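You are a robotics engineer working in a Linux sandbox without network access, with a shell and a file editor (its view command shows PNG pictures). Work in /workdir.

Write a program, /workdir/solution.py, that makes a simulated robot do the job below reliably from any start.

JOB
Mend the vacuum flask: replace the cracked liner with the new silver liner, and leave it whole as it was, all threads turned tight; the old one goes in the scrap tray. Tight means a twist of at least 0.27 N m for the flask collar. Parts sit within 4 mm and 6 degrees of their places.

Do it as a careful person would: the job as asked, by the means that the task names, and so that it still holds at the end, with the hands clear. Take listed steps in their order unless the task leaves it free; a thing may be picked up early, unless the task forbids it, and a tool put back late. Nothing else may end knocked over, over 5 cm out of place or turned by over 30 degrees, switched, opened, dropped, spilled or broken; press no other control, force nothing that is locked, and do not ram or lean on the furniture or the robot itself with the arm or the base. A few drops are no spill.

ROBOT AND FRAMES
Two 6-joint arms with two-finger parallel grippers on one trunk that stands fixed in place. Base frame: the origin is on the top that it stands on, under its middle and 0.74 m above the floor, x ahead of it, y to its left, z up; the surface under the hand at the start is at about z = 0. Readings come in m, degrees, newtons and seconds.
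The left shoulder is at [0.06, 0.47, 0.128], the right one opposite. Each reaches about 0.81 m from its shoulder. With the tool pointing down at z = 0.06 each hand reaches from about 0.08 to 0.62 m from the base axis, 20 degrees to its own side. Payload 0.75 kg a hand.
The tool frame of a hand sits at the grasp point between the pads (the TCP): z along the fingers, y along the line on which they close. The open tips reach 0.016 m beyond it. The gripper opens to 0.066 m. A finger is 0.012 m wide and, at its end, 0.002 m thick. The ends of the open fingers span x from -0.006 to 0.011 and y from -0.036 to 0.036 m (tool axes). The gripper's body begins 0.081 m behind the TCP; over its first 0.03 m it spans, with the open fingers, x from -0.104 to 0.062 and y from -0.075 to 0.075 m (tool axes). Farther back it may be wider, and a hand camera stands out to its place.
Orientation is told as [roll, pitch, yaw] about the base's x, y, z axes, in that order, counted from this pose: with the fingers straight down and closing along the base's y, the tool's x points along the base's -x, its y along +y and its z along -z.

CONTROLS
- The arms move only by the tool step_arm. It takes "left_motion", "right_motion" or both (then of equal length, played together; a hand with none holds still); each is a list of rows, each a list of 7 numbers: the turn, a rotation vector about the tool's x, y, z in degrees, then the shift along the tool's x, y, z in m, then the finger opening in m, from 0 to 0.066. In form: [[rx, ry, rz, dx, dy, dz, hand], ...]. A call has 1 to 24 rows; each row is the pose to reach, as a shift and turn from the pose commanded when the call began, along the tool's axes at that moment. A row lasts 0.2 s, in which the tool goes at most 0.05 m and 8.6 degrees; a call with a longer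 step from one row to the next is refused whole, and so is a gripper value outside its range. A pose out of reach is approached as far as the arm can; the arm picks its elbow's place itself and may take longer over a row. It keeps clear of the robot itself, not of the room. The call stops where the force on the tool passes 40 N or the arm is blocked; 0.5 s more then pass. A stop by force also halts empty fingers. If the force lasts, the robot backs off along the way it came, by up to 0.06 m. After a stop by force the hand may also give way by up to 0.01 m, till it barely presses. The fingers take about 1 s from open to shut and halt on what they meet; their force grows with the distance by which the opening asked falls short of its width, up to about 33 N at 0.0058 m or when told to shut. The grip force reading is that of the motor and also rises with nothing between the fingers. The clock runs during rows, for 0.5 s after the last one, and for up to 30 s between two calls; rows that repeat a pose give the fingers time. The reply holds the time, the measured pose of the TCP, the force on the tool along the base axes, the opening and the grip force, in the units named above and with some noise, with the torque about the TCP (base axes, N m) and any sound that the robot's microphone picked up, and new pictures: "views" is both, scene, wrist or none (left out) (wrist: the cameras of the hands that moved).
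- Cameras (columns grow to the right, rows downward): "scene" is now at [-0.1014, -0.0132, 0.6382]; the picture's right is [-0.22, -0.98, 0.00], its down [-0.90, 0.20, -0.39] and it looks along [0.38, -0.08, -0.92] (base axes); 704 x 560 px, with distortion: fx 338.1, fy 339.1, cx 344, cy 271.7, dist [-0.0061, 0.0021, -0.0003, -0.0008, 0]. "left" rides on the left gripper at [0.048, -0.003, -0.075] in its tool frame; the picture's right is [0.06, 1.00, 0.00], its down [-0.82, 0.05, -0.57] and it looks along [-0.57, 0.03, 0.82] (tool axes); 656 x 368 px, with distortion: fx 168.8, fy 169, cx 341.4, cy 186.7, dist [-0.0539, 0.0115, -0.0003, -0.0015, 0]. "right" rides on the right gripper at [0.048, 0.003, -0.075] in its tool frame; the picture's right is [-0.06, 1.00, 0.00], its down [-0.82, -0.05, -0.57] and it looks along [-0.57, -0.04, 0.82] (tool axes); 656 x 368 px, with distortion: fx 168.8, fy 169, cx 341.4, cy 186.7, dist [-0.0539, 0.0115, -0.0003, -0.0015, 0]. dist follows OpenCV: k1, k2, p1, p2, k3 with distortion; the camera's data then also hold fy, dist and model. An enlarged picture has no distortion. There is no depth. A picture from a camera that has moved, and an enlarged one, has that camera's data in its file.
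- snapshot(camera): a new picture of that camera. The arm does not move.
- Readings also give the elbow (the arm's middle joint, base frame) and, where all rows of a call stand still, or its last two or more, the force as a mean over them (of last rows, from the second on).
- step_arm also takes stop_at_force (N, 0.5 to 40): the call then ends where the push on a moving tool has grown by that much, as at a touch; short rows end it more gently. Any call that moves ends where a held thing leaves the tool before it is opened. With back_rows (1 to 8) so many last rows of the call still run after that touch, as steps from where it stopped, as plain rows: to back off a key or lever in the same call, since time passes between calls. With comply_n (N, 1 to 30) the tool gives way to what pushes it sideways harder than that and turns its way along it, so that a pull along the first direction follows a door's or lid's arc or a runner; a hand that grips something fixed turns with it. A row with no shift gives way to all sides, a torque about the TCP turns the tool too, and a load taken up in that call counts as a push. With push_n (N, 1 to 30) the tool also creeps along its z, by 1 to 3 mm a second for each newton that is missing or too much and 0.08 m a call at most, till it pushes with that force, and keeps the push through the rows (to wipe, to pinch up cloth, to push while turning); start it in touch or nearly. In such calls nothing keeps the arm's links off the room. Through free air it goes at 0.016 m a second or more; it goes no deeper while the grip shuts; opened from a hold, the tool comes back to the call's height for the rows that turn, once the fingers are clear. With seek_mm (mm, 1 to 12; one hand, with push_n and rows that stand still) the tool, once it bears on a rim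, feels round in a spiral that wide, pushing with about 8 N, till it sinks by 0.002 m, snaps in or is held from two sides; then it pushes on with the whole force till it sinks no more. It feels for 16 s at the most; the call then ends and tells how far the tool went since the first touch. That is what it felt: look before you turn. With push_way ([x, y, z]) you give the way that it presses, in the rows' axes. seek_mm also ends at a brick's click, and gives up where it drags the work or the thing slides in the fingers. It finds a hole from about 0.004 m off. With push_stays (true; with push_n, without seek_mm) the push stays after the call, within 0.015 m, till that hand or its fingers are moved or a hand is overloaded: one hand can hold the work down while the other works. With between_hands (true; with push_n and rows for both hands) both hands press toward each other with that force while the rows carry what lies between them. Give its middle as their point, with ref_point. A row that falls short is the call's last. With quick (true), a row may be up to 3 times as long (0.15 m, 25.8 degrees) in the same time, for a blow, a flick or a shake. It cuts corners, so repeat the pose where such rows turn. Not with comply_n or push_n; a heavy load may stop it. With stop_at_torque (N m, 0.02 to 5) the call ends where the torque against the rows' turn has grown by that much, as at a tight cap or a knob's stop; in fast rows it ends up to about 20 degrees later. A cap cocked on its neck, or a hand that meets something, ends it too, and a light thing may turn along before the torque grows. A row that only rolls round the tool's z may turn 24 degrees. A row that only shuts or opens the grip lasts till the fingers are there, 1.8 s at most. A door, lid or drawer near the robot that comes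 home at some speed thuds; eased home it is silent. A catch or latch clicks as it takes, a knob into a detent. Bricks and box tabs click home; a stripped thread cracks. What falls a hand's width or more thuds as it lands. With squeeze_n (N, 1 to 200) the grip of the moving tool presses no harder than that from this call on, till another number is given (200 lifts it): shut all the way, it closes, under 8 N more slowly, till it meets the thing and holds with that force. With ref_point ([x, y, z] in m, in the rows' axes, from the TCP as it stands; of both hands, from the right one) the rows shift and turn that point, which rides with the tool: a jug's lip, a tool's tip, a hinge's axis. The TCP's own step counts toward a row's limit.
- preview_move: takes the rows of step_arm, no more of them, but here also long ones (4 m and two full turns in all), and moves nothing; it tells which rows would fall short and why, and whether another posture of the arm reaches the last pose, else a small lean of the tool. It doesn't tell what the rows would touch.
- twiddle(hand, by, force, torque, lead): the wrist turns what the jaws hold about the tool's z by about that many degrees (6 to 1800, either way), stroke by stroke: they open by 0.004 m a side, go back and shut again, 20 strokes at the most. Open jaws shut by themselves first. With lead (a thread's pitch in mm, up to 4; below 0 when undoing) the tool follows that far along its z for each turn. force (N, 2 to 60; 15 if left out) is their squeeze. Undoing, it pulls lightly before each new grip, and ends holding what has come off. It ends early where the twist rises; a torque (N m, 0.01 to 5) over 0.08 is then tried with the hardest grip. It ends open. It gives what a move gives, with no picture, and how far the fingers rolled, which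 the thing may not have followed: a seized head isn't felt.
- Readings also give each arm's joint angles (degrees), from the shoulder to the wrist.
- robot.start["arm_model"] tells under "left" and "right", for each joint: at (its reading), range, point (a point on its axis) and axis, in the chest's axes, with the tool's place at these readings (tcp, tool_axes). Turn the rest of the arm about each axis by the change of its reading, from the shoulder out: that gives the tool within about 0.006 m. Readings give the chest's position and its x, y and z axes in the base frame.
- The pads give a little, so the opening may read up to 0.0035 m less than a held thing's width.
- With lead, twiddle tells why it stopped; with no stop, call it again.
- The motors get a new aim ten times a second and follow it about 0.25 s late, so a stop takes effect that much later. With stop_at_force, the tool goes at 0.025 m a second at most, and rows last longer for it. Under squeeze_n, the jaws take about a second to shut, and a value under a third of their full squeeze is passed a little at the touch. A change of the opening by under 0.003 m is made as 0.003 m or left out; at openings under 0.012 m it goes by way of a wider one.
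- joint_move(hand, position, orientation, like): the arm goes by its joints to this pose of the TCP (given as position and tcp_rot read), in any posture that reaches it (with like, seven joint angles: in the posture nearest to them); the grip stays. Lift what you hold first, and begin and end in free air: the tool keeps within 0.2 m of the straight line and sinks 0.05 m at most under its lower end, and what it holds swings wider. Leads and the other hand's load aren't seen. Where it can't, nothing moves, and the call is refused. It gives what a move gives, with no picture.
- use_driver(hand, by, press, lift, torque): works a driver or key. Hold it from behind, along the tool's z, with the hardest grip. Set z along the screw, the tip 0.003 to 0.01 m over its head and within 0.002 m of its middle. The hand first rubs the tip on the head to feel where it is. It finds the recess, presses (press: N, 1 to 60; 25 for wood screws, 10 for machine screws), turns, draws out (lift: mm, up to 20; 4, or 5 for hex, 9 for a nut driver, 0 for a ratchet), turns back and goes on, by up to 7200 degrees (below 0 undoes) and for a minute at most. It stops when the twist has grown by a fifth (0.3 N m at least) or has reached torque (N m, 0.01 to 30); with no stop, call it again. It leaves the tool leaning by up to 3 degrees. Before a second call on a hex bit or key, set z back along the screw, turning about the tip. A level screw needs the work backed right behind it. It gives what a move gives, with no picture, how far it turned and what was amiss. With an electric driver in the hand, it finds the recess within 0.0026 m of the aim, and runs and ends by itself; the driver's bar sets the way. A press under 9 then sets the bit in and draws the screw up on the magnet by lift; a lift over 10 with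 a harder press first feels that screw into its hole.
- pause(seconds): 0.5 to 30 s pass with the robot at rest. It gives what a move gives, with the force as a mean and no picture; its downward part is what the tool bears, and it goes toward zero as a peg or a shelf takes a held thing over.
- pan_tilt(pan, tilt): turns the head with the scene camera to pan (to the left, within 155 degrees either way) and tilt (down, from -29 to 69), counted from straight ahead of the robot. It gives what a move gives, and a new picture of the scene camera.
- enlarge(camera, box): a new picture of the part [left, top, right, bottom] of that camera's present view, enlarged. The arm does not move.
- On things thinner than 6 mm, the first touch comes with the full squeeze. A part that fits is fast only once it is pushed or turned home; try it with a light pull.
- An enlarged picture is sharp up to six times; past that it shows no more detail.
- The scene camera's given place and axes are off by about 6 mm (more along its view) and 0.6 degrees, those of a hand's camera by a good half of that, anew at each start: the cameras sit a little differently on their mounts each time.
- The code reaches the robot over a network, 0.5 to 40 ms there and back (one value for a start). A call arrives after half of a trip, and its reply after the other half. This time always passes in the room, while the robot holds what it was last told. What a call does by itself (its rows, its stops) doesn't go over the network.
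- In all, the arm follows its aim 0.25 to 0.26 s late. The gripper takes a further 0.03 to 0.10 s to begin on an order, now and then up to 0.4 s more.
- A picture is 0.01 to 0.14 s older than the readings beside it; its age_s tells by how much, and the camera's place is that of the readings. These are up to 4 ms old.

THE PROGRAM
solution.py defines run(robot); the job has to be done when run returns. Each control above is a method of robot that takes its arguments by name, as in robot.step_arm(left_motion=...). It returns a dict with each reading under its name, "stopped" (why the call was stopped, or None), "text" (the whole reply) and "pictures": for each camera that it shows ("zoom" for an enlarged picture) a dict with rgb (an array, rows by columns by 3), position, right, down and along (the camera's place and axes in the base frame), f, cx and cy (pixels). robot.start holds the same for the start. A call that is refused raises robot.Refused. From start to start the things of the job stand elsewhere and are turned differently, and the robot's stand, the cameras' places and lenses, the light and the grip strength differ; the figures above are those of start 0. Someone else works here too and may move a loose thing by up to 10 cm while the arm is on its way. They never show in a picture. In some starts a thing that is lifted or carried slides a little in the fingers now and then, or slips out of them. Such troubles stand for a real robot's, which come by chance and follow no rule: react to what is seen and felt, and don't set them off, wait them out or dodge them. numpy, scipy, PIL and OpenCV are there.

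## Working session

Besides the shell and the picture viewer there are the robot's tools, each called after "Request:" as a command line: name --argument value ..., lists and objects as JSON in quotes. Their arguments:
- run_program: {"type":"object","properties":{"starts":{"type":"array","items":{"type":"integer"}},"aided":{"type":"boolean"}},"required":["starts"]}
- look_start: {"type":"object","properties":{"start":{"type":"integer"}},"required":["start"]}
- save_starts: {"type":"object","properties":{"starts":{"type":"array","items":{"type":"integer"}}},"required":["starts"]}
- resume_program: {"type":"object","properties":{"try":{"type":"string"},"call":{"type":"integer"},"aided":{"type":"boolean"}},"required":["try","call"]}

Start 0 reads:
time_s: 0.0
left_position: [0.3969, 0.4704, 0.2927]
left_tcp_rot: [0.0, 0.6, -0.2]
left_ft_force: [0.7, -0.6, 0.0]
left_moment: [0.01, 0.0, 0.01]
left_finger_gap: 0.066
left_gripper_force: 0.1
left_joint angles: [-0.1, -2.7, 0.0, 80.8, 0.0, 102.6, -0.3]
left_elbow: [0.1061, 0.47, 0.4299]
right_position: [0.358, -0.3991, 0.2975]
right_tcp_rot: [-0.1, 0.3, 0.1]
right_ft_force: [0.1, 0.7, 0.5]
right_moment: [-0.01, 0.01, -0.03]
right_finger_gap: 0.066
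right_gripper_force: 0.0
right_joint angles: [13.4, -8.5, 0.0, 86.2, 0.0, 102.7, 13.3]
right_elbow: [0.074, -0.467, 0.4339]
chest position: [-0.0001, 0.0, 0.1278]
chest axes: [[1.0, -0.0002, 0.0], [0.0002, 1.0, 0.0], [0.0, 0.0, 1.0]]
head pan, tilt: [-12.7, 67.3]
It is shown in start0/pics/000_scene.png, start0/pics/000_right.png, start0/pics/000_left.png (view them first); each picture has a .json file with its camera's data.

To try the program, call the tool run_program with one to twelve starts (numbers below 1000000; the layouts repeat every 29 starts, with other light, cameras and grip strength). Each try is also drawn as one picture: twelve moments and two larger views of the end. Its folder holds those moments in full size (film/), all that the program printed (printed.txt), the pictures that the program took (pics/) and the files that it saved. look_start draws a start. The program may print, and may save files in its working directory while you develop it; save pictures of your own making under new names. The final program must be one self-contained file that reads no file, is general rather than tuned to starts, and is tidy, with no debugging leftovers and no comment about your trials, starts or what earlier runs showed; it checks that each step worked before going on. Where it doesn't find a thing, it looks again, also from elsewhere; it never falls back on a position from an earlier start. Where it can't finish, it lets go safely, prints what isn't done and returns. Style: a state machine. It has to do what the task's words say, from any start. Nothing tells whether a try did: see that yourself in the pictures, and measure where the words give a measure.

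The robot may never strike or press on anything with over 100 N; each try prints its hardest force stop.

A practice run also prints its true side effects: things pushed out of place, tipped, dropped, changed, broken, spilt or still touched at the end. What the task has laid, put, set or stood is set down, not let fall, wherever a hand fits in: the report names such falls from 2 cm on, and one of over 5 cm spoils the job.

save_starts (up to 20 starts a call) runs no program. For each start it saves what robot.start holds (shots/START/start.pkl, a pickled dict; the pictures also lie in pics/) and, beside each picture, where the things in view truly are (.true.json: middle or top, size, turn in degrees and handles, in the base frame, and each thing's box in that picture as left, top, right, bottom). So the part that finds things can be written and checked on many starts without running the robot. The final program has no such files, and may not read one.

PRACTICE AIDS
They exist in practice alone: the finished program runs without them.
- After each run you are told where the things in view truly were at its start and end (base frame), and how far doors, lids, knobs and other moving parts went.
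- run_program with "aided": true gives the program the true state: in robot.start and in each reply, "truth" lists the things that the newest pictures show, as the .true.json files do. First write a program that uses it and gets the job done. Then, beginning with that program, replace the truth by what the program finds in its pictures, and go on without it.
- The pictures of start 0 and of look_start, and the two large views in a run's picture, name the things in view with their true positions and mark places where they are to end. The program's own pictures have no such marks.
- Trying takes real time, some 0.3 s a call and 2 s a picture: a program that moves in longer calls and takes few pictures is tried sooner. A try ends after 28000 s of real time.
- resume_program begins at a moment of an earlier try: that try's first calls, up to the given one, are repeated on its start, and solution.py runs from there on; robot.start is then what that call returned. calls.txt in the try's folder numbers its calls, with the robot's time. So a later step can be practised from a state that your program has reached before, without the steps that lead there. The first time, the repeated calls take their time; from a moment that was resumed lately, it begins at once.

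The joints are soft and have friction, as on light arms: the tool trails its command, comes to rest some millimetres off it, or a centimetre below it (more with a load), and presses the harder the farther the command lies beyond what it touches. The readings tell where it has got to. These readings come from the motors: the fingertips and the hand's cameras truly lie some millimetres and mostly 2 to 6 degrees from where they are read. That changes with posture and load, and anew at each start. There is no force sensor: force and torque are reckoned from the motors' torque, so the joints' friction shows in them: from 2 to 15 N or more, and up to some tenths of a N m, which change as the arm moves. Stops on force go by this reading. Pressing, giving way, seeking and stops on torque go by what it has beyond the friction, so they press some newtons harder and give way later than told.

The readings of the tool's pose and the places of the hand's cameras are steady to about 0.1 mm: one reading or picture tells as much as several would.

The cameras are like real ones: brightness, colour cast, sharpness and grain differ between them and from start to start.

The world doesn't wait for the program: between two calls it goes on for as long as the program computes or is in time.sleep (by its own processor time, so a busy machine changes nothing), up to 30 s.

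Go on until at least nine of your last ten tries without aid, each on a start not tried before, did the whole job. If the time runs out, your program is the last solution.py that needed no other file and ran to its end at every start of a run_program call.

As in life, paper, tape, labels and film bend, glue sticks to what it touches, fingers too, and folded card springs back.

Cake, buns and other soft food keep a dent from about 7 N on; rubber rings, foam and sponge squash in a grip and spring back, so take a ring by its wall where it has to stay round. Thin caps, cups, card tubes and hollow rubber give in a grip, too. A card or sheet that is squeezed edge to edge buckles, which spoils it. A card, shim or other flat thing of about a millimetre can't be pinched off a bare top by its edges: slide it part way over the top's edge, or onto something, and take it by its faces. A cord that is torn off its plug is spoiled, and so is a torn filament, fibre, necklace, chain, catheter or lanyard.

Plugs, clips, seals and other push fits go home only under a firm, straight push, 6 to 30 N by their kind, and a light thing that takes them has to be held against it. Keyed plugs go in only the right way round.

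```bash
cd /workdir; ls -laR . | head -50; cat start0/pics/*.json; python3 -c "import cv2, scipy, numpy; print(cv2.__version__, scipy.__version__, numpy.__version__)"; nproc; free -g
```

```text
.:
total 16
drwxr-xr-x  4 agent agent 4096 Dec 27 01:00 .
drwxr-xr-x 22 root  root  4096 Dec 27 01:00 ..
drwxr-xr-x  2 agent agent 4096 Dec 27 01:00 pics
drwxr-xr-x  3 agent agent 4096 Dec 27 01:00 start0

./pics:
total 8
drwxr-xr-x 2 agent agent 4096 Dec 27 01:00 .
drwxr-xr-x 4 agent agent 4096 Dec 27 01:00 ..

./start0:
total 12
drwxr-xr-x 3 agent agent 4096 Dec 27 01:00 .
drwxr-xr-x 4 agent agent 4096 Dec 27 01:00 ..
drwxr-xr-x 2 agent agent 4096 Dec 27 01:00 pics

./start0/pics:
total 1188
drwxr-xr-x 2 agent agent   4096 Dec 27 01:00 .
drwxr-xr-x 3 agent agent   4096 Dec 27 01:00 ..
-rw-r--r-- 1 agent agent    276 Jan  1  1970 000_left.json
-rw-r--r-- 1 agent agent 321192 Jan  1  1970 000_left.png
-rw-r--r-- 1 agent agent    281 Jan  1  1970 000_right.json
-rw-r--r-- 1 agent agent 341571 Jan  1  1970 000_right.png
-rw-r--r-- 1 agent agent    280 Jan  1  1970 000_scene.json
-rw-r--r-- 1 agent agent 525821 Jan  1  1970 000_scene.png
{"position": [0.3484, 0.4675, 0.3687], "right": [-0.0585, 0.9983, -0.0002], "down": [0.8226, 0.0482, 0.5666], "along": [0.5656, 0.033, -0.824], "f": 168.8, "cx": 341.4, "cy": 186.7, "fy": 169.0, "dist": [-0.0539, 0.0115, -0.0003, -0.0015, 0], "model": "radial", "age_s": 0.13}{"position": [0.3106, -0.3966, 0.3735], "right": [0.0572, 0.9984, -0.0026], "down": [0.8199, -0.0454, 0.5706], "along": [0.5696, -0.0348, -0.8212], "f": 168.8, "cx": 341.4, "cy": 186.7, "fy": 169.0, "dist": [-0.0539, 0.0115, -0.0003, -0.0015, 0], "model": "radial", "age_s": 0.117}{"position": [-0.1014, -0.0132, 0.6382], "right": [-0.2204, -0.9754, 0.0], "down": [-0.9001, 0.2033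, -0.3854], "along": [0.376, -0.0849, -0.9227], "f": 338.1, "cx": 344.0, "cy": 271.7, "fy": 339.1, "dist": [-0.0061, 0.0021, -0.0003, -0.0008, 0], "model": "radial", "age_s": 0.101}4.12.0 1.16.1 2.3.5
2
               total        used        free      shared  buff/cache   available
Mem:               3           0           3           0           0           3
Swap:              0           0           0
```

View /workdir/start0/pics/000_scene.png

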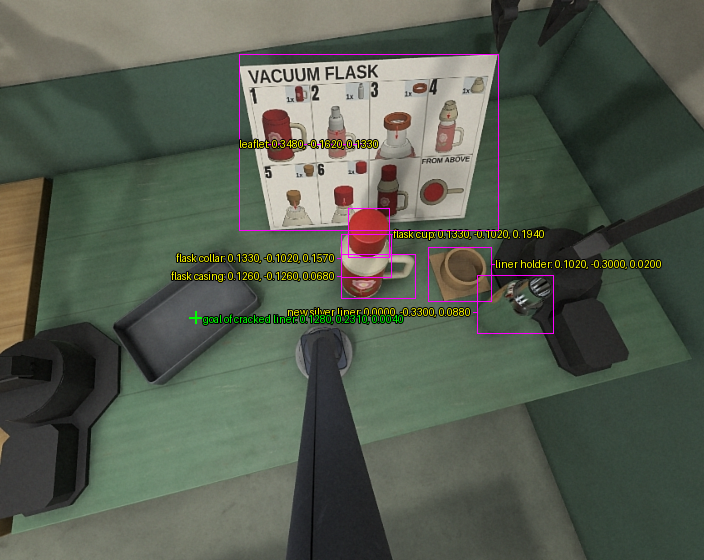

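View /workdir/start0/pics/000_right.png

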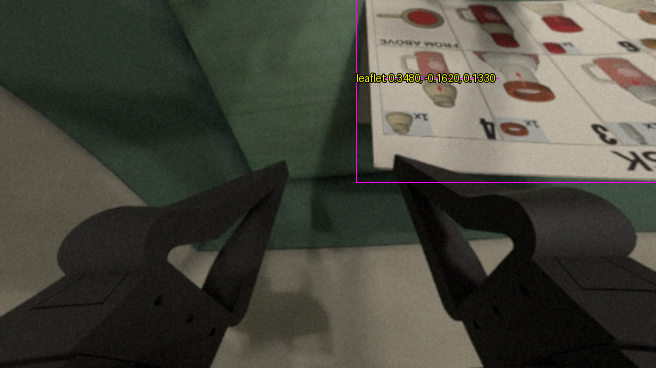

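View /workdir/start0/pics/000_left.png

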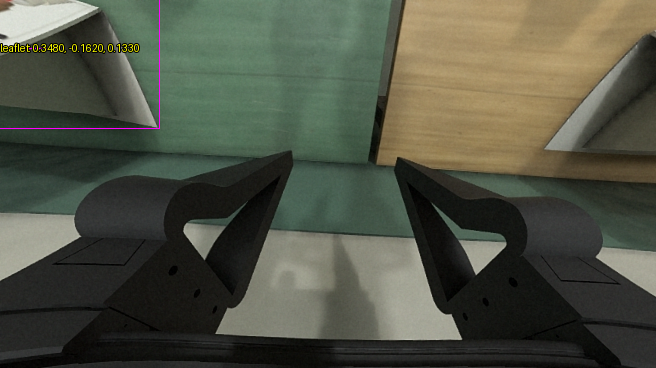

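Request:
save_starts --starts '[0,1,2,3,4,5,6,7,8,9,10,11,12,13,14,15,16,17,18,19]'

```text
shots/0: start.pkl, pics/000_scene.true.json, pics/000_right.true.json, pics/000_left.true.json
shots/1: start.pkl, pics/000_scene.true.json, pics/000_right.true.json, pics/000_left.true.json
shots/2: start.pkl, pics/000_scene.true.json, pics/000_right.true.json, pics/000_left.true.json
shots/3: start.pkl, pics/000_scene.true.json, pics/000_right.true.json, pics/000_left.true.json
shots/4: start.pkl, pics/000_scene.true.json, pics/000_right.true.json, pics/000_left.true.json
shots/5: start.pkl, pics/000_scene.true.json, pics/000_right.true.json, pics/000_left.true.json
shots/6: start.pkl, pics/000_scene.true.json, pics/000_right.true.json, pics/000_left.true.json
shots/7: start.pkl, pics/000_scene.true.json, pics/000_right.true.json, pics/000_left.true.json
shots/8: start.pkl, pics/000_scene.true.json, pics/000_right.true.json, pics/000_left.true.json
shots/9: start.pkl, pics/000_scene.true.json, pics/000_right.true.json, pics/000_left.true.json
shots/10: start.pkl, pics/000_scene.true.json, pics/000_right.true.json, pics/000_left.true.json
shots/11: start.pkl, pics/000_scene.true.json, pics/000_right.true.json, pics/000_left.true.json
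shots/12: start.pkl, pics/000_scene.true.json, pics/000_right.true.json, pics/000_left.true.json
shots/13: start.pkl, pics/000_scene.true.json, pics/000_right.true.json, pics/000_left.true.json
shots/14: start.pkl, pics/000_scene.true.json, pics/000_right.true.json, pics/000_left.true.json
shots/15: start.pkl, pics/000_scene.true.json, pics/000_right.true.json, pics/000_left.true.json
shots/16: start.pkl, pics/000_scene.true.json, pics/000_right.true.json, pics/000_left.true.json
shots/17: start.pkl, pics/000_scene.true.json, pics/000_right.true.json, pics/000_left.true.json
shots/18: start.pkl, pics/000_scene.true.json, pics/000_right.true.json, pics/000_left.true.json
shots/19: start.pkl, pics/000_scene.true.json, pics/000_right.true.json, pics/000_left.true.json
```

Request:
look_start --start 1

```text
time_s: 0.0
left_position: [0.3005, 0.47, 0.3285]
left_tcp_rot: [0.0, 0.2, 0.1]
left_ft_force: [-0.1, 0.6, -0.4]
left_moment: [-0.01, -0.02, 0.03]
left_finger_gap: 0.066
left_gripper_force: 0.1
left_joint angles: [0.0, -19.2, 0.0, 90.3, 0.0, 109.2, 0.1]
left_elbow: [0.0181, 0.4701, 0.4311]
right_position: [0.2967, -0.1942, 0.3309]
right_tcp_rot: [-0.5, 0.5, 0.0]
right_ft_force: [0.0, -0.1, -0.3]
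right_moment: [0.01, 0.02, 0.01]
right_finger_gap: 0.066
right_gripper_force: 0.1
right_joint angles: [49.4, 5.2, 0.0, 63.5, 0.0, 112.1, 49.3]
right_elbow: [0.1161, -0.4039, 0.4211]
chest position: [0.0001, 0.0, 0.128]
chest axes: [[1.0, -0.0002, 0.0], [0.0002, 1.0, 0.0], [0.0, 0.0, 1.0]]
head pan, tilt: [2.5, 64.8]
pictures: runs/002_start1/pics/000_scene.png, runs/002_start1/pics/000_right.png, runs/002_start1/pics/000_left.png
```

```bash
cd /workdir; cat shots/0/pics/000_scene.true.json; echo; cat shots/1/pics/000_scene.true.json; echo; python3 -c "
import pickle
s=pickle.load(open('shots/0/start.pkl','rb'))
for k,v in s.items():
    if k=='pictures':
        for c,p in v.items(): print(c,{a:(b if a!='rgb' else b.shape) for a,b in p.items()})
    else: print(k,':',v)
"
```

```text
{"time_s": 0.0, "things": [{"name": "flask casing", "centre": [0.126, -0.126, 0.068], "size": [0.132, 0.082, 0.135], "yaw": -105.0, "tilt": 0, "foot_top_z": [0.0, 0.135], "handles": [[0.111, -0.181, 0.075]], "box": [341, 254, 415, 298]}, {"name": "new silver liner", "centre": [0.0, -0.33, 0.088], "size": [0.064, 0.064, 0.176], "yaw": 3.0, "tilt": 0, "foot_top_z": [0.0, 0.176], "box": [477, 275, 553, 333]}, {"name": "flask collar", "centre": [0.133, -0.102, 0.157], "size": [0.085, 0.083, 0.067], "yaw": -105.0, "tilt": 0, "foot_top_z": [0.123, 0.19], "box": [341, 234, 391, 277]}, {"name": "flask cup", "centre": [0.133, -0.102, 0.194], "size": [0.059, 0.058, 0.047], "yaw": -105.0, "tilt": 0, "foot_top_z": [0.17, 0.217], "box": [348, 208, 389, 257]}, {"name": "scrap", "top": [0.128, 0.231, 0.004], "size": [0.224, 0.134], "yaw": -60.0}, {"name": "leaflet", "centre": [0.348, -0.162, 0.133], "size": [0.42, 0.193, 0.265], "yaw": -99.0, "tilt": 0, "foot_top_z": [0.0, 0.265], "box": [239, 54, 498,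 230]}, {"name": "liner holder", "centre": [0.102, -0.3, 0.02], "size": [0.1, 0.1, 0.04], "yaw": -90.0, "tilt": 0, "foot_top_z": [0.0, 0.04], "box": [428, 247, 491, 301]}]}
{"time_s": 0.0, "things": [{"name": "flask casing", "centre": [0.212, -0.095, 0.068], "size": [0.132, 0.082, 0.135], "yaw": -6.0, "tilt": 0, "foot_top_z": [0.0, 0.135], "handles": [[0.269, -0.101, 0.075]], "box": [372, 260, 412, 297]}, {"name": "new silver liner", "centre": [0.192, -0.197, 0.088], "size": [0.064, 0.064, 0.176], "yaw": 172.0, "tilt": 0, "foot_top_z": [0.0, 0.176], "box": [420, 237, 467, 292]}, {"name": "flask collar", "centre": [0.187, -0.092, 0.157], "size": [0.085, 0.083, 0.067], "yaw": -6.0, "tilt": 0, "foot_top_z": [0.123, 0.19], "box": [377, 239, 419, 277]}, {"name": "flask cup", "centre": [0.187, -0.092, 0.194], "size": [0.059, 0.058, 0.047], "yaw": -6.0, "tilt": 0, "foot_top_z": [0.17, 0.217], "box": [386, 220, 422, 260]}, {"name": "scrap", "top": [0.098, 0.218, 0.004], "size": [0.224, 0.134], "yaw": -84.0}, {"name": "leaflet", "centre": [0.463, -0.01, 0.133], "size": [0.42, 0.193, 0.265], "yaw": -76.0, "tilt": 0, "foot_top_z": [0.0, 0.265], "box": [256, 74, 449, 231]}, {"name": "liner holder", "centre": [0.202, -0.3, 0.02], "size": [0.1, 0.1, 0.04], "yaw": -90.0, "tilt": 0, "foot_top_z": [0.0, 0.04], "box": [453, 258, 498, 299]}]}
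stopped : None
text : time_s: 0.0
left_position: [0.3969, 0.4704, 0.2927]
left_tcp_rot: [0.0, 0.6, -0.2]
left_ft_force: [0.7, -0.6, 0.0]
left_moment: [0.01, 0.0, 0.01]
left_finger_gap: 0.066
left_gripper_force: 0.1
left_joint angles: [-0.1, -2.7, 0.0, 80.8, 0.0, 102.6, -0.3]
left_elbow: [0.1061, 0.47, 0.4299]
right_position: [0.358, -0.3991, 0.2975]
right_tcp_rot: [-0.1, 0.3, 0.1]
right_ft_force: [0.1, 0.7, 0.5]
right_moment: [-0.01, 0.01, -0.03]
right_finger_gap: 0.066
right_gripper_force: 0.0
right_joint angles: [13.4, -8.5, 0.0, 86.2, 0.0, 102.7, 13.3]
right_elbow: [0.074, -0.467, 0.4339]
chest position: [-0.0001, 0.0, 0.1278]
chest axes: [[1.0, -0.0002, 0.0], [0.0002, 1.0, 0.0], [0.0, 0.0, 1.0]]
head pan, tilt: [-12.7, 67.3]
time_s : 0.0
left_position : [0.3969, 0.4704, 0.2927]
left_tcp_rot : [0.0, 0.6, -0.2]
left_ft_force : [0.7, -0.6, 0.0]
left_moment : [0.01, 0.0, 0.01]
left_finger_gap : 0.066
left_gripper_force : 0.1
left_joint angles : [-0.1, -2.7, 0.0, 80.8, 0.0, 102.6, -0.3]
left_elbow : [0.1061, 0.47, 0.4299]
right_position : [0.358, -0.3991, 0.2975]
right_tcp_rot : [-0.1, 0.3, 0.1]
right_ft_force : [0.1, 0.7, 0.5]
right_moment : [-0.01, 0.01, -0.03]
right_finger_gap : 0.066
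right_gripper_force : 0.0
right_joint angles : [13.4, -8.5, 0.0, 86.2, 0.0, 102.7, 13.3]
right_elbow : [0.074, -0.467, 0.4339]
chest position : [-0.0001, 0.0, 0.1278]
chest axes : [[1.0, -0.0002, 0.0], [0.0002, 1.0, 0.0], [0.0, 0.0, 1.0]]
head pan, tilt : [-12.7, 67.3]
scene {'position': array([-0.1014, -0.0132,  0.6382]), 'right': array([-0.2204, -0.9754,  0.    ]), 'down': array([-0.9001,  0.2033, -0.3854]), 'along': array([ 0.376 , -0.0849, -0.9227]), 'f': 338.1, 'cx': 344.0, 'cy': 271.7, 'fy': 339.1, 'dist': array([-0.0061,  0.0021, -0.0003, -0.0008,  0.    ]), 'model': 'radial', 'age_s': 0.101, 'rgb': (560, 704, 3)}
right {'position': array([ 0.3106, -0.3966,  0.3735]), 'right': array([ 0.0572,  0.9984, -0.0026]), 'down': array([ 0.8199, -0.0454,  0.5706]), 'along': array([ 0.5696, -0.0348, -0.8212]), 'f': 168.8, 'cx': 341.4, 'cy': 186.7, 'fy': 169.0, 'dist': array([-0.0539,  0.0115, -0.0003, -0.0015,  0.    ]), 'model': 'radial', 'age_s': 0.117, 'rgb': (368, 656, 3)}
left {'position': array([0.3484, 0.4675, 0.3687]), 'right': array([-5.850e-02,  9.983e-01, -2.000e-04]), 'down': array([0.8226, 0.0482, 0.5666]), 'along': array([ 0.5656,  0.033 , -0.824 ]), 'f': 168.8, 'cx': 341.4, 'cy': 186.7, 'fy': 169.0, 'dist': array([-0.0539,  0.0115, -0.0003, -0.0015,  0.    ]), 'model': 'radial', 'age_s': 0.13, 'rgb': (368, 656, 3)}
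arm_model : {'left': {'at': [-0.08, -2.69, 0.0, 80.76, 0.02, 102.59, -0.26], 'range': [[-175.0, 175.0], [-104.0, 70.0], [0.0, 0.0], [2.0, 178.0], [-175.0, 175.0], [-105.0, 126.0], [-175.0, 175.0]], 'point': [[0.06, 0.47, -0.048], [0.06, 0.47, 0.0], [0.06, 0.47, 0.0], [0.1054, 0.4701, 0.3025], [0.3011, 0.4703, 0.3438], [0.3989, 0.4705, 0.3645], [0.3977, 0.4704, 0.2597]], 'axis': [[0.0, 0.0, -1.0], [-0.0014, 1.0, 0.0], [0.0, 0.0, 0.0], [-0.0014, 1.0, 0.0], [-0.9784, -0.0014, -0.2066], [-0.0013, 1.0, -0.0004], [0.0116, 0.0004, 0.9999]], 'slides': [False, False, False, False, False, False, False], 'tcp': [0.3967, 0.4704, 0.1647], 'tool_axes': [[-0.9999, 0.0025, 0.0108], [0.0024, 1.0, -0.0005], [-0.0108, -0.0004, -0.9999]]}, 'right': {'at': [13.41, -8.46, 0.0, 86.16, -0.04, 102.7, 13.28], 'range': [[-175.0, 175.0], [-104.0, 70.0], [0.0, 0.0], [2.0, 178.0], [-175.0, 175.0], [-105.0, 126.0], [-175.0, 175.0]], 'point': [[0.06, -0.47, -0.048], [0.06, -0.47, 0.0], [0.06, -0.47, 0.0], [0.0743, -0.4666, 0.3055], [0.2644, -0.4213, 0.3482], [0.3595, -0.3986, 0.3695], [0.3588, -0.3988, 0.2647]], 'axis': [[0.0, 0.0, 1.0], [-0.2319, 0.9727, 0.0], [0.0, 0.0, 0.0], [-0.2319, 0.9727, 0.0], [0.9504, 0.2266, 0.2132], [-0.2317, 0.9728, -0.0006], [-0.0065, -0.0022, -1.0]], 'slides': [False, False, False, False, False, False, False], 'tcp': [0.3582, -0.3991, 0.1697], 'tool_axes': [[-1.0, -0.0013, 0.0057], [-0.0013, 1.0, -0.0022], [-0.0057, -0.0022, -1.0]]}}
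```

View /workdir/runs/002_start1/pics/000_scene.png

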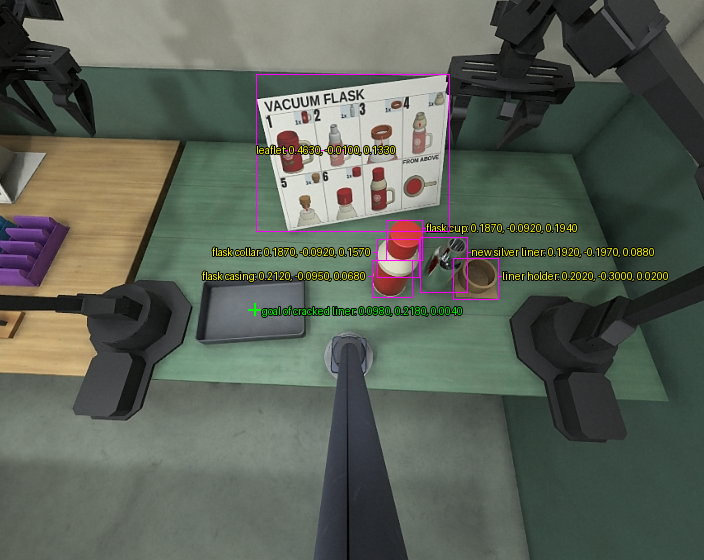

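```bash
cd /workdir; mkdir -p dev; cat > solution.py <<'E'
import numpy as np
from PIL import Image
def run(robot):
    print([m for m in dir(robot) if not m.startswith('_')])
    print(robot.start.get('truth'))
    for i,b in enumerate([[235,50,370,160],[365,50,505,160],[250,140,380,240],[360,140,490,240],[320,195,430,305],[420,235,560,340]]):
        r=robot.enlarge(camera='scene',box=b)
        print(r['text'])
        print({k:(v if k!='rgb' else v.shape) for k,v in r['pictures']['zoom'].items()})
E
python3 - <<'E'
import json,pickle
import numpy as np
for i in range(20):
    t=json.load(open(f'/workdir/shots/{i}/pics/000_scene.true.json'))['things']
    s=pickle.load(open(f'/workdir/shots/{i}/start.pkl','rb'))
    print(i,s['head pan, tilt'],s['left_position'],s['right_position'],s['pictures']['scene']['position'],s['arm_model']['left']['point'][0],s['arm_model']['right']['point'][0], s['chest position'])
    for x in t: print('    ',x['name'],x.get('centre',x.get('top')),x['size'],x['yaw'],x.get('handles',''))
E
```

```text
0 [-12.7, 67.3] [0.3969, 0.4704, 0.2927] [0.358, -0.3991, 0.2975] [-0.1014 -0.0132  0.6382] [0.06, 0.47, -0.048] [0.06, -0.47, -0.048] [-0.0001, 0.0, 0.1278]
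     flask casing [0.126, -0.126, 0.068] [0.132, 0.082, 0.135] -105.0 [[0.111, -0.181, 0.075]]
     new silver liner [0.0, -0.33, 0.088] [0.064, 0.064, 0.176] 3.0 
     flask collar [0.133, -0.102, 0.157] [0.085, 0.083, 0.067] -105.0 
     flask cup [0.133, -0.102, 0.194] [0.059, 0.058, 0.047] -105.0 
     scrap [0.128, 0.231, 0.004] [0.224, 0.134] -60.0 
     leaflet [0.348, -0.162, 0.133] [0.42, 0.193, 0.265] -99.0 
     liner holder [0.102, -0.3, 0.02] [0.1, 0.1, 0.04] -90.0 
1 [2.5, 64.8] [0.3005, 0.47, 0.3285] [0.2967, -0.1942, 0.3309] [-0.0966  0.0028  0.6409] [0.06, 0.47, -0.048] [0.06, -0.47, -0.048] [0.0001, 0.0, 0.128]
     flask casing [0.212, -0.095, 0.068] [0.132, 0.082, 0.135] -6.0 [[0.269, -0.101, 0.075]]
     new silver liner [0.192, -0.197, 0.088] [0.064, 0.064, 0.176] 172.0 
     flask collar [0.187, -0.092, 0.157] [0.085, 0.083, 0.067] -6.0 
     flask cup [0.187, -0.092, 0.194] [0.059, 0.058, 0.047] -6.0 
     scrap [0.098, 0.218, 0.004] [0.224, 0.134] -84.0 
     leaflet [0.463, -0.01, 0.133] [0.42, 0.193, 0.265] -76.0 
     liner holder [0.202, -0.3, 0.02] [0.1, 0.1, 0.04] -90.0 
2 [1.3, 63.7] [0.2883, 0.207, 0.2975] [0.3007, -0.4701, 0.3269] [-0.0951  0.0015  0.6422] [0.06, 0.47, -0.048] [0.06, -0.47, -0.048] [0.0, -0.0001, 0.1281]
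     flask casing [0.253, 0.017, 0.068] [0.132, 0.082, 0.135] -43.0 [[0.295, -0.022, 0.075]]
     new silver liner [0.065, -0.222, 0.032] [0.064, 0.064, 0.176] 178.0 
     flask collar [0.234, 0.034, 0.157] [0.085, 0.083, 0.067] -43.0 
     flask cup [0.234, 0.034, 0.194] [0.059, 0.058, 0.047] -43.0 
     scrap [0.056, 0.189, 0.004] [0.224, 0.134] -82.0 
     leaflet [0.47, 0.081, 0.133] [0.42, 0.193, 0.265] -96.0 
     scrap tray [0.056, 0.189, 0.02] [0.23, 0.14, 0.04] -82.0 
     liner holder [0.202, -0.25, 0.02] [0.1, 0.1, 0.04] -90.0 
3 [14.8, 68.8] [0.301, 0.4702, 0.3259] [0.2485, -0.3365, 0.3558] [-0.1038  0.0148  0.6368] [0.06, 0.47, -0.048] [0.06, -0.47, -0.048] [-0.0002, 0.0, 0.128]
     flask casing [0.093, -0.133, 0.068] [0.132, 0.082, 0.135] -143.0 [[0.047, -0.167, 0.075]]
     new silver liner [0.14, 0.019, 0.088] [0.064, 0.064, 0.176] -12.0 
     flask collar [0.113, -0.118, 0.157] [0.085, 0.083, 0.067] -143.0 
     flask cup [0.113, -0.118, 0.194] [0.059, 0.058, 0.047] -143.0 
     scrap [0.199, 0.226, 0.004] [0.224, 0.134] -62.0 
     liner holder [0.152, -0.3, 0.02] [0.1, 0.1, 0.04] -90.0 
     scrap tray [0.199, 0.226, 0.02] [0.23, 0.14, 0.04] -62.0 
     leaflet [0.451, -0.048, 0.133] [0.42, 0.193, 0.265] -88.0 
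4 [6.9, 61.9] [0.2725, 0.0992, 0.2962] [0.2603, -0.1279, 0.2972] [-0.0933  0.008   0.6442] [0.06, 0.47, -0.048] [0.06, -0.47, -0.048] [0.0001, 0.0001, 0.1279]
     flask casing [0.229, -0.088, 0.068] [0.132, 0.082, 0.135] -58.0 [[0.259, -0.137, 0.075]]
     new silver liner [0.328, -0.229, 0.088] [0.064, 0.064, 0.176] -3.0 
     flask collar [0.215, -0.067, 0.157] [0.085, 0.083, 0.067] -58.0 
     flask cup [0.215, -0.067, 0.194] [0.059, 0.058, 0.047] -58.0 
     scrap [0.187, 0.226, 0.004] [0.224, 0.134] -58.0 
     scrap tray [0.187, 0.226, 0.02] [0.23, 0.14, 0.04] -58.0 
     leaflet [0.498, -0.021, 0.133] [0.42, 0.193, 0.265] -85.0 
     liner holder [0.202, -0.3, 0.02] [0.1, 0.1, 0.04] -90.0 
5 [7.4, 66.1] [0.2969, 0.1931, 0.2964] [0.3008, -0.4699, 0.326] [-0.0988  0.008   0.6394] [0.06, 0.47, -0.048] [0.06, -0.47, -0.048] [0.0, 0.0, 0.128]
     flask casing [0.233, -0.012, 0.068] [0.132, 0.082, 0.135] -133.0 [[0.194, -0.054, 0.075]]
     new silver liner [0.09, -0.196, 0.088] [0.064, 0.064, 0.176] 85.0 
     flask collar [0.25, 0.006, 0.157] [0.085, 0.083, 0.067] -133.0 
     flask cup [0.25, 0.006, 0.194] [0.059, 0.058, 0.047] -133.0 
     scrap [0.086, 0.206, 0.004] [0.224, 0.134] -100.0 
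     leaflet [0.466, 0.017, 0.133] [0.42, 0.193, 0.265] -85.0 
     scrap tray [0.086, 0.206, 0.02] [0.23, 0.14, 0.04] -100.0 
     liner holder [0.202, -0.25, 0.02] [0.1, 0.1, 0.04] -90.0 
6 [-5.9, 64.3] [0.2785, 0.0841, 0.2957] [0.3024, -0.1846, 0.297] [-0.0962 -0.0065  0.6415] [0.06, 0.47, -0.048] [0.06, -0.47, -0.048] [0.0002, -0.0, 0.1279]
     flask casing [0.211, -0.104, 0.068] [0.132, 0.082, 0.135] -108.0 [[0.194, -0.158, 0.075]]
     new silver liner [0.199, -0.387, 0.088] [0.064, 0.064, 0.176] 11.0 
     flask collar [0.219, -0.08, 0.157] [0.085, 0.083, 0.067] -108.0 
     flask cup [0.219, -0.08, 0.194] [0.059, 0.058, 0.047] -108.0 
     scrap [0.151, 0.214, 0.004] [0.224, 0.134] -61.0 
     leaflet [0.419, -0.177, 0.133] [0.42, 0.193, 0.265] -85.0 
     scrap tray [0.151, 0.214, 0.02] [0.23, 0.14, 0.04] -61.0 
     liner holder [0.152, -0.3, 0.02] [0.1, 0.1, 0.04] -90.0 
7 [13.4, 65.2] [0.2769, 0.221, 0.2969] [0.2781, -0.0839, 0.2962] [-0.0988  0.0146  0.6405] [0.06, 0.47, -0.048] [0.06, -0.47, -0.048] [0.0001, -0.0, 0.128]
     flask casing [0.142, -0.03, 0.068] [0.132, 0.082, 0.135] -110.0 [[0.122, -0.084, 0.075]]
     new silver liner [0.059, -0.165, 0.088] [0.064, 0.064, 0.176] -15.0 
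     flask collar [0.151, -0.006, 0.157] [0.085, 0.083, 0.067] -110.0 
     flask cup [0.151, -0.006, 0.194] [0.059, 0.058, 0.047] -110.0 
     scrap [0.173, 0.236, 0.004] [0.224, 0.134] -73.0 
     leaflet [0.435, 0.022, 0.133] [0.42, 0.193, 0.265] -91.0 
     scrap tray [0.173, 0.236, 0.02] [0.23, 0.14, 0.04] -73.0 
     liner holder [0.152, -0.3, 0.02] [0.1, 0.1, 0.04] -90.0 
8 [3.6, 64.1] [0.2671, 0.1134, 0.2962] [0.2709, -0.1031, 0.2961] [-0.0958  0.0041  0.6417] [0.06, 0.47, -0.048] [0.06, -0.47, -0.048] [-0.0, -0.0001, 0.1281]
     flask casing [0.221, -0.061, 0.068] [0.132, 0.082, 0.135] -58.0 [[0.252, -0.11, 0.075]]
     new silver liner [0.335, -0.252, 0.088] [0.064, 0.064, 0.176] 162.0 
     flask collar [0.208, -0.04, 0.157] [0.085, 0.083, 0.067] -58.0 
     flask cup [0.208, -0.04, 0.194] [0.059, 0.058, 0.047] -58.0 
     scrap [0.08, 0.207, 0.004] [0.224, 0.134] -96.0 
     leaflet [0.442, 0.06, 0.133] [0.42, 0.193, 0.265] -93.0 
     liner holder [0.202, -0.25, 0.02] [0.1, 0.1, 0.04] -90.0 
     scrap tray [0.08, 0.207, 0.02] [0.23, 0.14, 0.04] -96.0 
9 [0.8, 68.8] [0.3972, 0.4695, 0.2925] [0.342, -0.3093, 0.2973] [-0.102   0.0009  0.6367] [0.06, 0.47, -0.048] [0.06, -0.47, -0.048] [-0.0, -0.0002, 0.1283]
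     flask casing [0.196, -0.123, 0.068] [0.132, 0.082, 0.135] -92.0 [[0.194, -0.18, 0.075]]
     new silver liner [0.027, -0.218, 0.088] [0.064, 0.064, 0.176] 73.0 
     flask collar [0.197, -0.098, 0.157] [0.085, 0.083, 0.067] -92.0 
     flask cup [0.197, -0.098, 0.194] [0.059, 0.058, 0.047] -92.0 
     scrap [0.033, 0.193, 0.004] [0.224, 0.134] -92.0 
     liner holder [0.152, -0.3, 0.02] [0.1, 0.1, 0.04] -90.0 
     leaflet [0.402, -0.03, 0.133] [0.42, 0.193, 0.265] -79.0 
10 [13.2, 68.0] [0.3049, 0.1817, 0.3236] [0.2689, -0.1084, 0.2961] [-0.1025  0.0135  0.6376] [0.06, 0.47, -0.048] [0.06, -0.47, -0.048] [0.0, -0.0, 0.128]
     flask casing [0.186, -0.062, 0.068] [0.132, 0.082, 0.135] -133.0 [[0.147, -0.104, 0.075]]
     new silver liner [-0.032, -0.1, 0.088] [0.064, 0.064, 0.176] 104.0 
     flask collar [0.204, -0.044, 0.157] [0.085, 0.083, 0.067] -133.0 
     flask cup [0.204, -0.044, 0.194] [0.059, 0.058, 0.047] -133.0 
     scrap [0.265, 0.279, 0.004] [0.224, 0.134] -111.0 
     leaflet [0.431, -0.145, 0.133] [0.42, 0.193, 0.265] -84.0 
     scrap tray [0.265, 0.279, 0.02] [0.23, 0.14, 0.04] -111.0 
     liner holder [0.152, -0.25, 0.02] [0.1, 0.1, 0.04] -90.0 
11 [-8.9, 65.9] [0.3973, 0.4704, 0.2934] [0.3643, -0.3408, 0.2975] [-0.0987 -0.0096  0.6398] [0.06, 0.47, -0.048] [0.06, -0.47, -0.048] [-0.0001, -0.0001, 0.1279]
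     flask casing [0.156, -0.098, 0.068] [0.132, 0.082, 0.135] -46.0 [[0.195, -0.14, 0.075]]
     new silver liner [0.269, -0.33, 0.088] [0.064, 0.064, 0.176] -88.0 
     flask collar [0.138, -0.08, 0.157] [0.085, 0.083, 0.067] -46.0 
     flask cup [0.138, -0.08, 0.194] [0.059, 0.058, 0.047] -46.0 
     scrap [0.158, 0.133, 0.004] [0.224, 0.134] -96.0 
     liner holder [0.202, -0.25, 0.02] [0.1, 0.1, 0.04] -90.0 
     leaflet [0.381, -0.004, 0.133] [0.42, 0.193, 0.265] -88.0 
12 [-4.5, 68.3] [0.3147, 0.1633, 0.2964] [0.2771, -0.0875, 0.3165] [-0.1015 -0.0045  0.6372] [0.06, 0.47, -0.048] [0.06, -0.47, -0.048] [-0.0001, -0.0001, 0.1279]
     flask casing [0.185, 0.059, 0.068] [0.132, 0.082, 0.135] 7.0 [[0.242, 0.065, 0.075]]
     new silver liner [-0.011, 0.17, 0.088] [0.064, 0.064, 0.176] -74.0 
     flask collar [0.16, 0.056, 0.157] [0.085, 0.083, 0.067] 7.0 
     flask cup [0.16, 0.056, 0.194] [0.059, 0.058, 0.047] 7.0 
     scrap [0.156, -0.151, 0.004] [0.224, 0.134] 83.0 
     scrap tray [0.156, -0.151, 0.02] [0.23, 0.14, 0.04] 83.0 
     liner holder [0.098, 0.25, 0.02] [0.1, 0.1, 0.04] 90.0 
13 [21.2, 68.8] [0.2814, 0.0726, 0.2958] [0.2808, -0.2153, 0.297] [-0.1059  0.0209  0.6367] [0.06, 0.47, -0.048] [0.06, -0.47, -0.048] [0.0, 0.0, 0.1281]
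     flask casing [0.138, -0.005, 0.068] [0.132, 0.082, 0.135] -174.0 [[0.081, -0.011, 0.075]]
     new silver liner [-0.152, 0.185, 0.088] [0.064, 0.064, 0.176] 24.0 
     flask collar [0.163, -0.003, 0.157] [0.085, 0.083, 0.067] -174.0 
     flask cup [0.163, -0.003, 0.194] [0.059, 0.058, 0.047] -174.0 
     scrap [0.041, -0.195, 0.004] [0.224, 0.134] 94.0 
     scrap tray [0.041, -0.195, 0.02] [0.23, 0.14, 0.04] 94.0 
     liner holder [0.048, 0.2, 0.02] [0.1, 0.1, 0.04] 90.0 
14 [-0.9, 68.8] [0.3971, 0.4702, 0.2922] [0.3486, -0.3072, 0.2976] [-0.102  -0.001   0.6368] [0.06, 0.47, -0.048] [0.06, -0.47, -0.048] [0.0001, -0.0001, 0.128]
     flask casing [0.114, 0.03, 0.068] [0.132, 0.082, 0.135] 81.0 [[0.123, 0.087, 0.075]]
     new silver liner [-0.023, 0.141, 0.088] [0.064, 0.064, 0.176] 81.0 
     flask collar [0.11, 0.005, 0.157] [0.085, 0.083, 0.067] 81.0 
     flask cup [0.11, 0.005, 0.194] [0.059, 0.058, 0.047] 81.0 
     scrap [0.18, -0.225, 0.004] [0.224, 0.134] 95.0 
     scrap tray [0.18, -0.225, 0.02] [0.23, 0.14, 0.04] 95.0 
15 [-3.5, 69.0] [0.2646, 0.1198, 0.2962] [0.2639, -0.1211, 0.2961] [-0.1024 -0.0035  0.6364] [0.06, 0.47, -0.048] [0.06, -0.47, -0.048] [-0.0, 0.0001, 0.128]
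     flask casing [0.149, -0.06, 0.068] [0.132, 0.082, 0.135] -75.0 [[0.164, -0.115, 0.075]]
     new silver liner [-0.016, -0.22, 0.088] [0.064, 0.064, 0.176] 77.0 
     flask collar [0.142, -0.036, 0.157] [0.085, 0.083, 0.067] -75.0 
     flask cup [0.142, -0.036, 0.194] [0.059, 0.058, 0.047] -75.0 
     scrap [0.151, 0.198, 0.004] [0.224, 0.134] -107.0 
     leaflet [0.393, -0.129, 0.133] [0.42, 0.193, 0.265] -88.0 
     scrap tray [0.151, 0.198, 0.02] [0.23, 0.14, 0.04] -107.0 
     liner holder [0.152, -0.3, 0.02] [0.1, 0.1, 0.04] -90.0 
16 [-16.6, 68.8] [0.3972, 0.4694, 0.2933] [0.3308, -0.4308, 0.2983] [-0.1044 -0.0165  0.6367] [0.06, 0.47, -0.048] [0.06, -0.47, -0.048] [0.0001, -0.0, 0.1278]
     flask casing [0.091, -0.125, 0.068] [0.132, 0.082, 0.135] -102.0 [[0.079, -0.181, 0.075]]
     new silver liner [0.286, -0.438, 0.032] [0.064, 0.064, 0.176] 34.0 
     flask collar [0.096, -0.1, 0.157] [0.085, 0.083, 0.067] -102.0 
     flask cup [0.096, -0.1, 0.194] [0.059, 0.058, 0.047] -102.0 
     scrap [0.214, 0.206, 0.004] [0.224, 0.134] -76.0 
     liner holder [0.189, -0.281, 0.02] [0.1, 0.1, 0.04] -64.0 
     scrap tray [0.214, 0.206, 0.02] [0.23, 0.14, 0.04] -76.0 
17 [9.7, 63.6] [0.2593, 0.1309, 0.327] [0.2746, -0.0942, 0.2958] [-0.0958  0.011   0.6419] [0.06, 0.47, -0.048] [0.06, -0.47, -0.048] [-0.0001, -0.0001, 0.128]
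     flask casing [0.14, -0.051, 0.068] [0.132, 0.082, 0.135] -65.0 [[0.164, -0.102, 0.075]]
     new silver liner [0.254, -0.174, 0.088] [0.064, 0.064, 0.176] -88.0 
     flask collar [0.129, -0.028, 0.157] [0.085, 0.083, 0.067] -65.0 
     flask cup [0.129, -0.028, 0.194] [0.059, 0.058, 0.047] -65.0 
     scrap [0.145, 0.212, 0.004] [0.224, 0.134] -94.0 
     leaflet [0.428, -0.068, 0.133] [0.42, 0.193, 0.265] -93.0 
     scrap tray [0.145, 0.212, 0.02] [0.23, 0.14, 0.04] -94.0 
     liner holder [0.152, -0.3, 0.02] [0.1, 0.1, 0.04] -90.0 
18 [11.4, 56.2] [0.2914, 0.375, 0.3375] [0.3007, -0.4701, 0.3261] [-0.0874  0.0147  0.6512] [0.06, 0.47, -0.048] [0.06, -0.47, -0.048] [-0.0001, 0.0001, 0.1279]
     flask casing [0.157, 0.035, 0.068] [0.132, 0.082, 0.135] -100.0 [[0.147, -0.021, 0.075]]
     new silver liner [0.175, -0.119, 0.088] [0.064, 0.064, 0.176] 17.0 
     flask collar [0.161, 0.06, 0.157] [0.085, 0.083, 0.067] -100.0 
     flask cup [0.161, 0.06, 0.194] [0.059, 0.058, 0.047] -100.0 
     scrap [0.217, 0.263, 0.004] [0.224, 0.134] -77.0 
     scrap tray [0.217, 0.263, 0.02] [0.23, 0.14, 0.04] -77.0 
     liner holder [0.202, -0.25, 0.02] [0.1, 0.1, 0.04] -90.0 
19 [11.1, 68.8] [0.2931, 0.2003, 0.2974] [0.2849, -0.0558, 0.2955] [-0.103   0.0111  0.6367] [0.06, 0.47, -0.048] [0.06, -0.47, -0.048] [-0.0001, -0.0001, 0.128]
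     flask casing [0.17, -0.032, 0.068] [0.132, 0.082, 0.135] -84.0 [[0.176, -0.089, 0.075]]
     new silver liner [0.038, -0.212, 0.088] [0.064, 0.064, 0.176] -56.0 
     flask collar [0.168, -0.007, 0.157] [0.085, 0.083, 0.067] -84.0 
     flask cup [0.168, -0.007, 0.194] [0.059, 0.058, 0.047] -84.0 
     scrap [0.044, 0.192, 0.004] [0.224, 0.134] -116.0 
     leaflet [0.41, -0.172, 0.133] [0.42, 0.193, 0.265] -105.0 
     scrap tray [0.044, 0.192, 0.02] [0.23, 0.14, 0.04] -116.0 
     liner holder [0.152, -0.3, 0.02] [0.1, 0.1, 0.04] -90.0 
```

Request:
run_program --starts '[0]' --aided true

```text
start 0: the program ran to its end; ended at 0 s after 6 calls; force stops 0; side effects: none; picture: runs/003_start0/film.png
truly, at the start (base frame, m): flask casing middle [0.126, -0.126, 0.068], turned -105.0 degrees; new silver liner middle [0.0, -0.33, 0.088], turned 3.0 degrees; flask collar middle [0.133, -0.102, 0.157], turned -105.0 degrees; flask cup middle [0.133, -0.102, 0.194], turned -105.0 degrees; scrap top [0.128, 0.231, 0.004], turned -60.0 degrees; leaflet middle [0.348, -0.162, 0.133], turned -99.0 degrees; liner holder middle [0.102, -0.3, 0.02], turned -90.0 degrees
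truly, at the end (base frame, m): flask casing middle [0.126, -0.126, 0.068], turned -105.0 degrees; new silver liner middle [0.0, -0.33, 0.088], turned 3.0 degrees; flask collar middle [0.133, -0.102, 0.157], turned -105.0 degrees; flask cup middle [0.133, -0.102, 0.194], turned -105.0 degrees; scrap top [0.128, 0.231, 0.004], turned -60.0 degrees; leaflet middle [0.348, -0.162, 0.133], turned -99.0 degrees; liner holder middle [0.102, -0.3, 0.02], turned -90.0 degrees
, 0.176]}, {'name': 'flask collar', 'centre': [0.133, -0.102, 0.157], 'size': [0.085, 0.083, 0.067], 'yaw': -105.0, 'tilt': 0, 'foot_top_z': [0.123, 0.19]}, {'name': 'flask cup', 'centre': [0.133, -0.102, 0.194], 'size': [0.059, 0.058, 0.047], 'yaw': -105.0, 'tilt': 0, 'foot_top_z': [0.17, 0.217]}, {'name': 'scrap', 'top': [0.128, 0.231, 0.004], 'size': [0.224, 0.134], 'yaw': -60.0}, {'name': 'leaflet', 'centre': [0.348, -0.162, 0.133], 'size': [0.42, 0.193, 0.265], 'yaw': -99.0, 'tilt': 0, 'foot_top_z': [0.0, 0.265]}, {'name': 'liner holder', 'centre': [0.102, -0.3, 0.02], 'size': [0.1, 0.1, 0.04], 'yaw': -90.0, 'tilt': 0, 'foot_top_z': [0.0, 0.04]}]
5.12 times; it has an f, cx and cy of its own
{'position': array([-0.1014, -0.0133,  0.6382]), 'right': array([-0.2202, -0.9755,  0.    ]), 'down': array([-0.9001,  0.2032, -0.3854]), 'along': array([ 0.376 , -0.0849, -0.9227]), 'f': 1730.3, 'cx': 564.0, 'cy': 1133.1, 'age_s': 0.118, 'rgb': (563, 704, 3)}
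5.00 times; it has an f, cx and cy of its own
{'position': array([-0.1014, -0.0133,  0.6382]), 'right': array([-0.2201, -0.9755,  0.    ]), 'down': array([-0.9001,  0.2031, -0.3854]), 'along': array([ 0.376 , -0.0849, -0.9227]), 'f': 1691.4, 'cx': -105.2, 'cy': 1114.8, 'age_s': 0.101, 'rgb': (563, 704, 3)}
5.41 times; it has an f, cx and cy of its own
{'position': array([-0.1014, -0.0133,  0.6382]), 'right': array([-0.2201, -0.9755,  0.    ]), 'down': array([-0.9001,  0.2031, -0.3854]), 'along': array([ 0.376 , -0.0849, -0.9227]), 'f': 1830.2, 'cx': 508.5, 'cy': 722.6, 'age_s': 0.118, 'rgb': (563, 704, 3)}
5.40 times; it has an f, cx and cy of its own
{'position': array([-0.1014, -0.0133,  0.6382]), 'right': array([-0.2201, -0.9755,  0.    ]), 'down': array([-0.9001,  0.2031, -0.3854]), 'along': array([ 0.376 , -0.0849, -0.9227]), 'f': 1825.4, 'cx': -86.5, 'cy': 722.0, 'age_s': 0.101, 'rgb': (563, 704, 3)}
5.13 times; it has an f, cx and cy of its own
{'position': array([-0.1014, -0.0133,  0.6382]), 'right': array([-0.2201, -0.9755,  0.    ]), 'down': array([-0.9001,  0.2031, -0.3854]), 'along': array([ 0.376 , -0.0848, -0.9227]), 'f': 1734.2, 'cx': 192.6, 'cy': 392.5, 'age_s': 0.118, 'rgb': (563, 704, 3)}
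5.00 times; it has an f, cx and cy of its own
{'position': array([-0.1014, -0.0133,  0.6382]), 'right': array([-0.2201, -0.9755,  0.    ]), 'down': array([-0.9001,  0.2031, -0.3854]), 'along': array([ 0.376 , -0.0849, -0.9227]), 'f': 1690.4, 'cx': -380.3, 'cy': 202.3, 'age_s': 0.101, 'rgb': (563, 704, 3)}
```

```bash
cd /workdir; ls -R runs/003_start0; cat runs/003_start0/printed.txt | head -5; cat runs/003_start0/calls.txt; python3 - <<'E'
from PIL import Image
import glob
fs=sorted(glob.glob('/workdir/runs/003_start0/pics/*zoom*.png'))
print(fs)
im=Image.new('RGB',(1408,1126))
for i,f in enumerate(fs[:4]): im.paste(Image.open(f),((i%2)*704,(i//2)*563))
im.save('/workdir/dev/a.png')
im=Image.new('RGB',(1408,563))
for i,f in enumerate(fs[4:]): im.paste(Image.open(f),((i%2)*704,(i//2)*563))
im.save('/workdir/dev/b.png')
E
```

```text
runs/003_start0:
calls.txt
film
film.png
pics
printed.txt
solution.py

runs/003_start0/film:
00_0s.png
01_0s.png
02_0s.png
03_0s.png
04_0s.png
05_0s.png
06_0s.png
07_0s.png
08_0s.png
09_0s.png
10_0s.png
11_0s.png

runs/003_start0/pics:
000_left.json
000_left.png
000_right.json
000_right.png
000_scene.json
000_scene.png
001_zoom.json
001_zoom.png
002_zoom.json
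002_zoom.png
003_zoom.json
003_zoom.png
004_zoom.json
004_zoom.png
005_zoom.json
005_zoom.png
006_zoom.json
006_zoom.png
['Refused', 'start']
[{'name': 'flask casing', 'centre': [0.126, -0.126, 0.068], 'size': [0.132, 0.082, 0.135], 'yaw': -105.0, 'tilt': 0, 'foot_top_z': [0.0, 0.135], 'handles': [[0.111, -0.181, 0.075]]}, {'name': 'new silver liner', 'centre': [0.0, -0.33, 0.088], 'size': [0.064, 0.064, 0.176], 'yaw': 3.0, 'tilt': 0, 'foot_top_z': [0.0, 0.176]}, {'name': 'flask collar', 'centre': [0.133, -0.102, 0.157], 'size': [0.085, 0.083, 0.067], 'yaw': -105.0, 'tilt': 0, 'foot_top_z': [0.123, 0.19]}, {'name': 'flask cup', 'centre': [0.133, -0.102, 0.194], 'size': [0.059, 0.058, 0.047], 'yaw': -105.0, 'tilt': 0, 'foot_top_z': [0.17, 0.217]}, {'name': 'scrap', 'top': [0.128, 0.231, 0.004], 'size': [0.224, 0.134], 'yaw': -60.0}, {'name': 'leaflet', 'centre': [0.348, -0.162, 0.133], 'size': [0.42, 0.193, 0.265], 'yaw': -99.0, 'tilt': 0, 'foot_top_z': [0.0, 0.265]}, {'name': 'liner holder', 'centre': [0.102, -0.3, 0.02], 'size': [0.1, 0.1, 0.04], 'yaw': -90.0, 'tilt': 0, 'foot_top_z': [0.0, 0.04]}]
5.12 times; it has an f, cx and cy of its own
{'position': array([-0.1014, -0.0133,  0.6382]), 'right': array([-0.2202, -0.9755,  0.    ]), 'down': array([-0.9001,  0.2032, -0.3854]), 'along': array([ 0.376 , -0.0849, -0.9227]), 'f': 1730.3, 'cx': 564.0, 'cy': 1133.1, 'age_s': 0.118, 'rgb': (563, 704, 3)}
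5.00 times; it has an f, cx and cy of its own
1 0.1 s enlarge
2 0.1 s enlarge
3 0.1 s enlarge
4 0.2 s enlarge
5 0.2 s enlarge
6 0.3 s enlarge
['/workdir/runs/003_start0/pics/001_zoom.png', '/workdir/runs/003_start0/pics/002_zoom.png', '/workdir/runs/003_start0/pics/003_zoom.png', '/workdir/runs/003_start0/pics/004_zoom.png', '/workdir/runs/003_start0/pics/005_zoom.png', '/workdir/runs/003_start0/pics/006_zoom.png']
```

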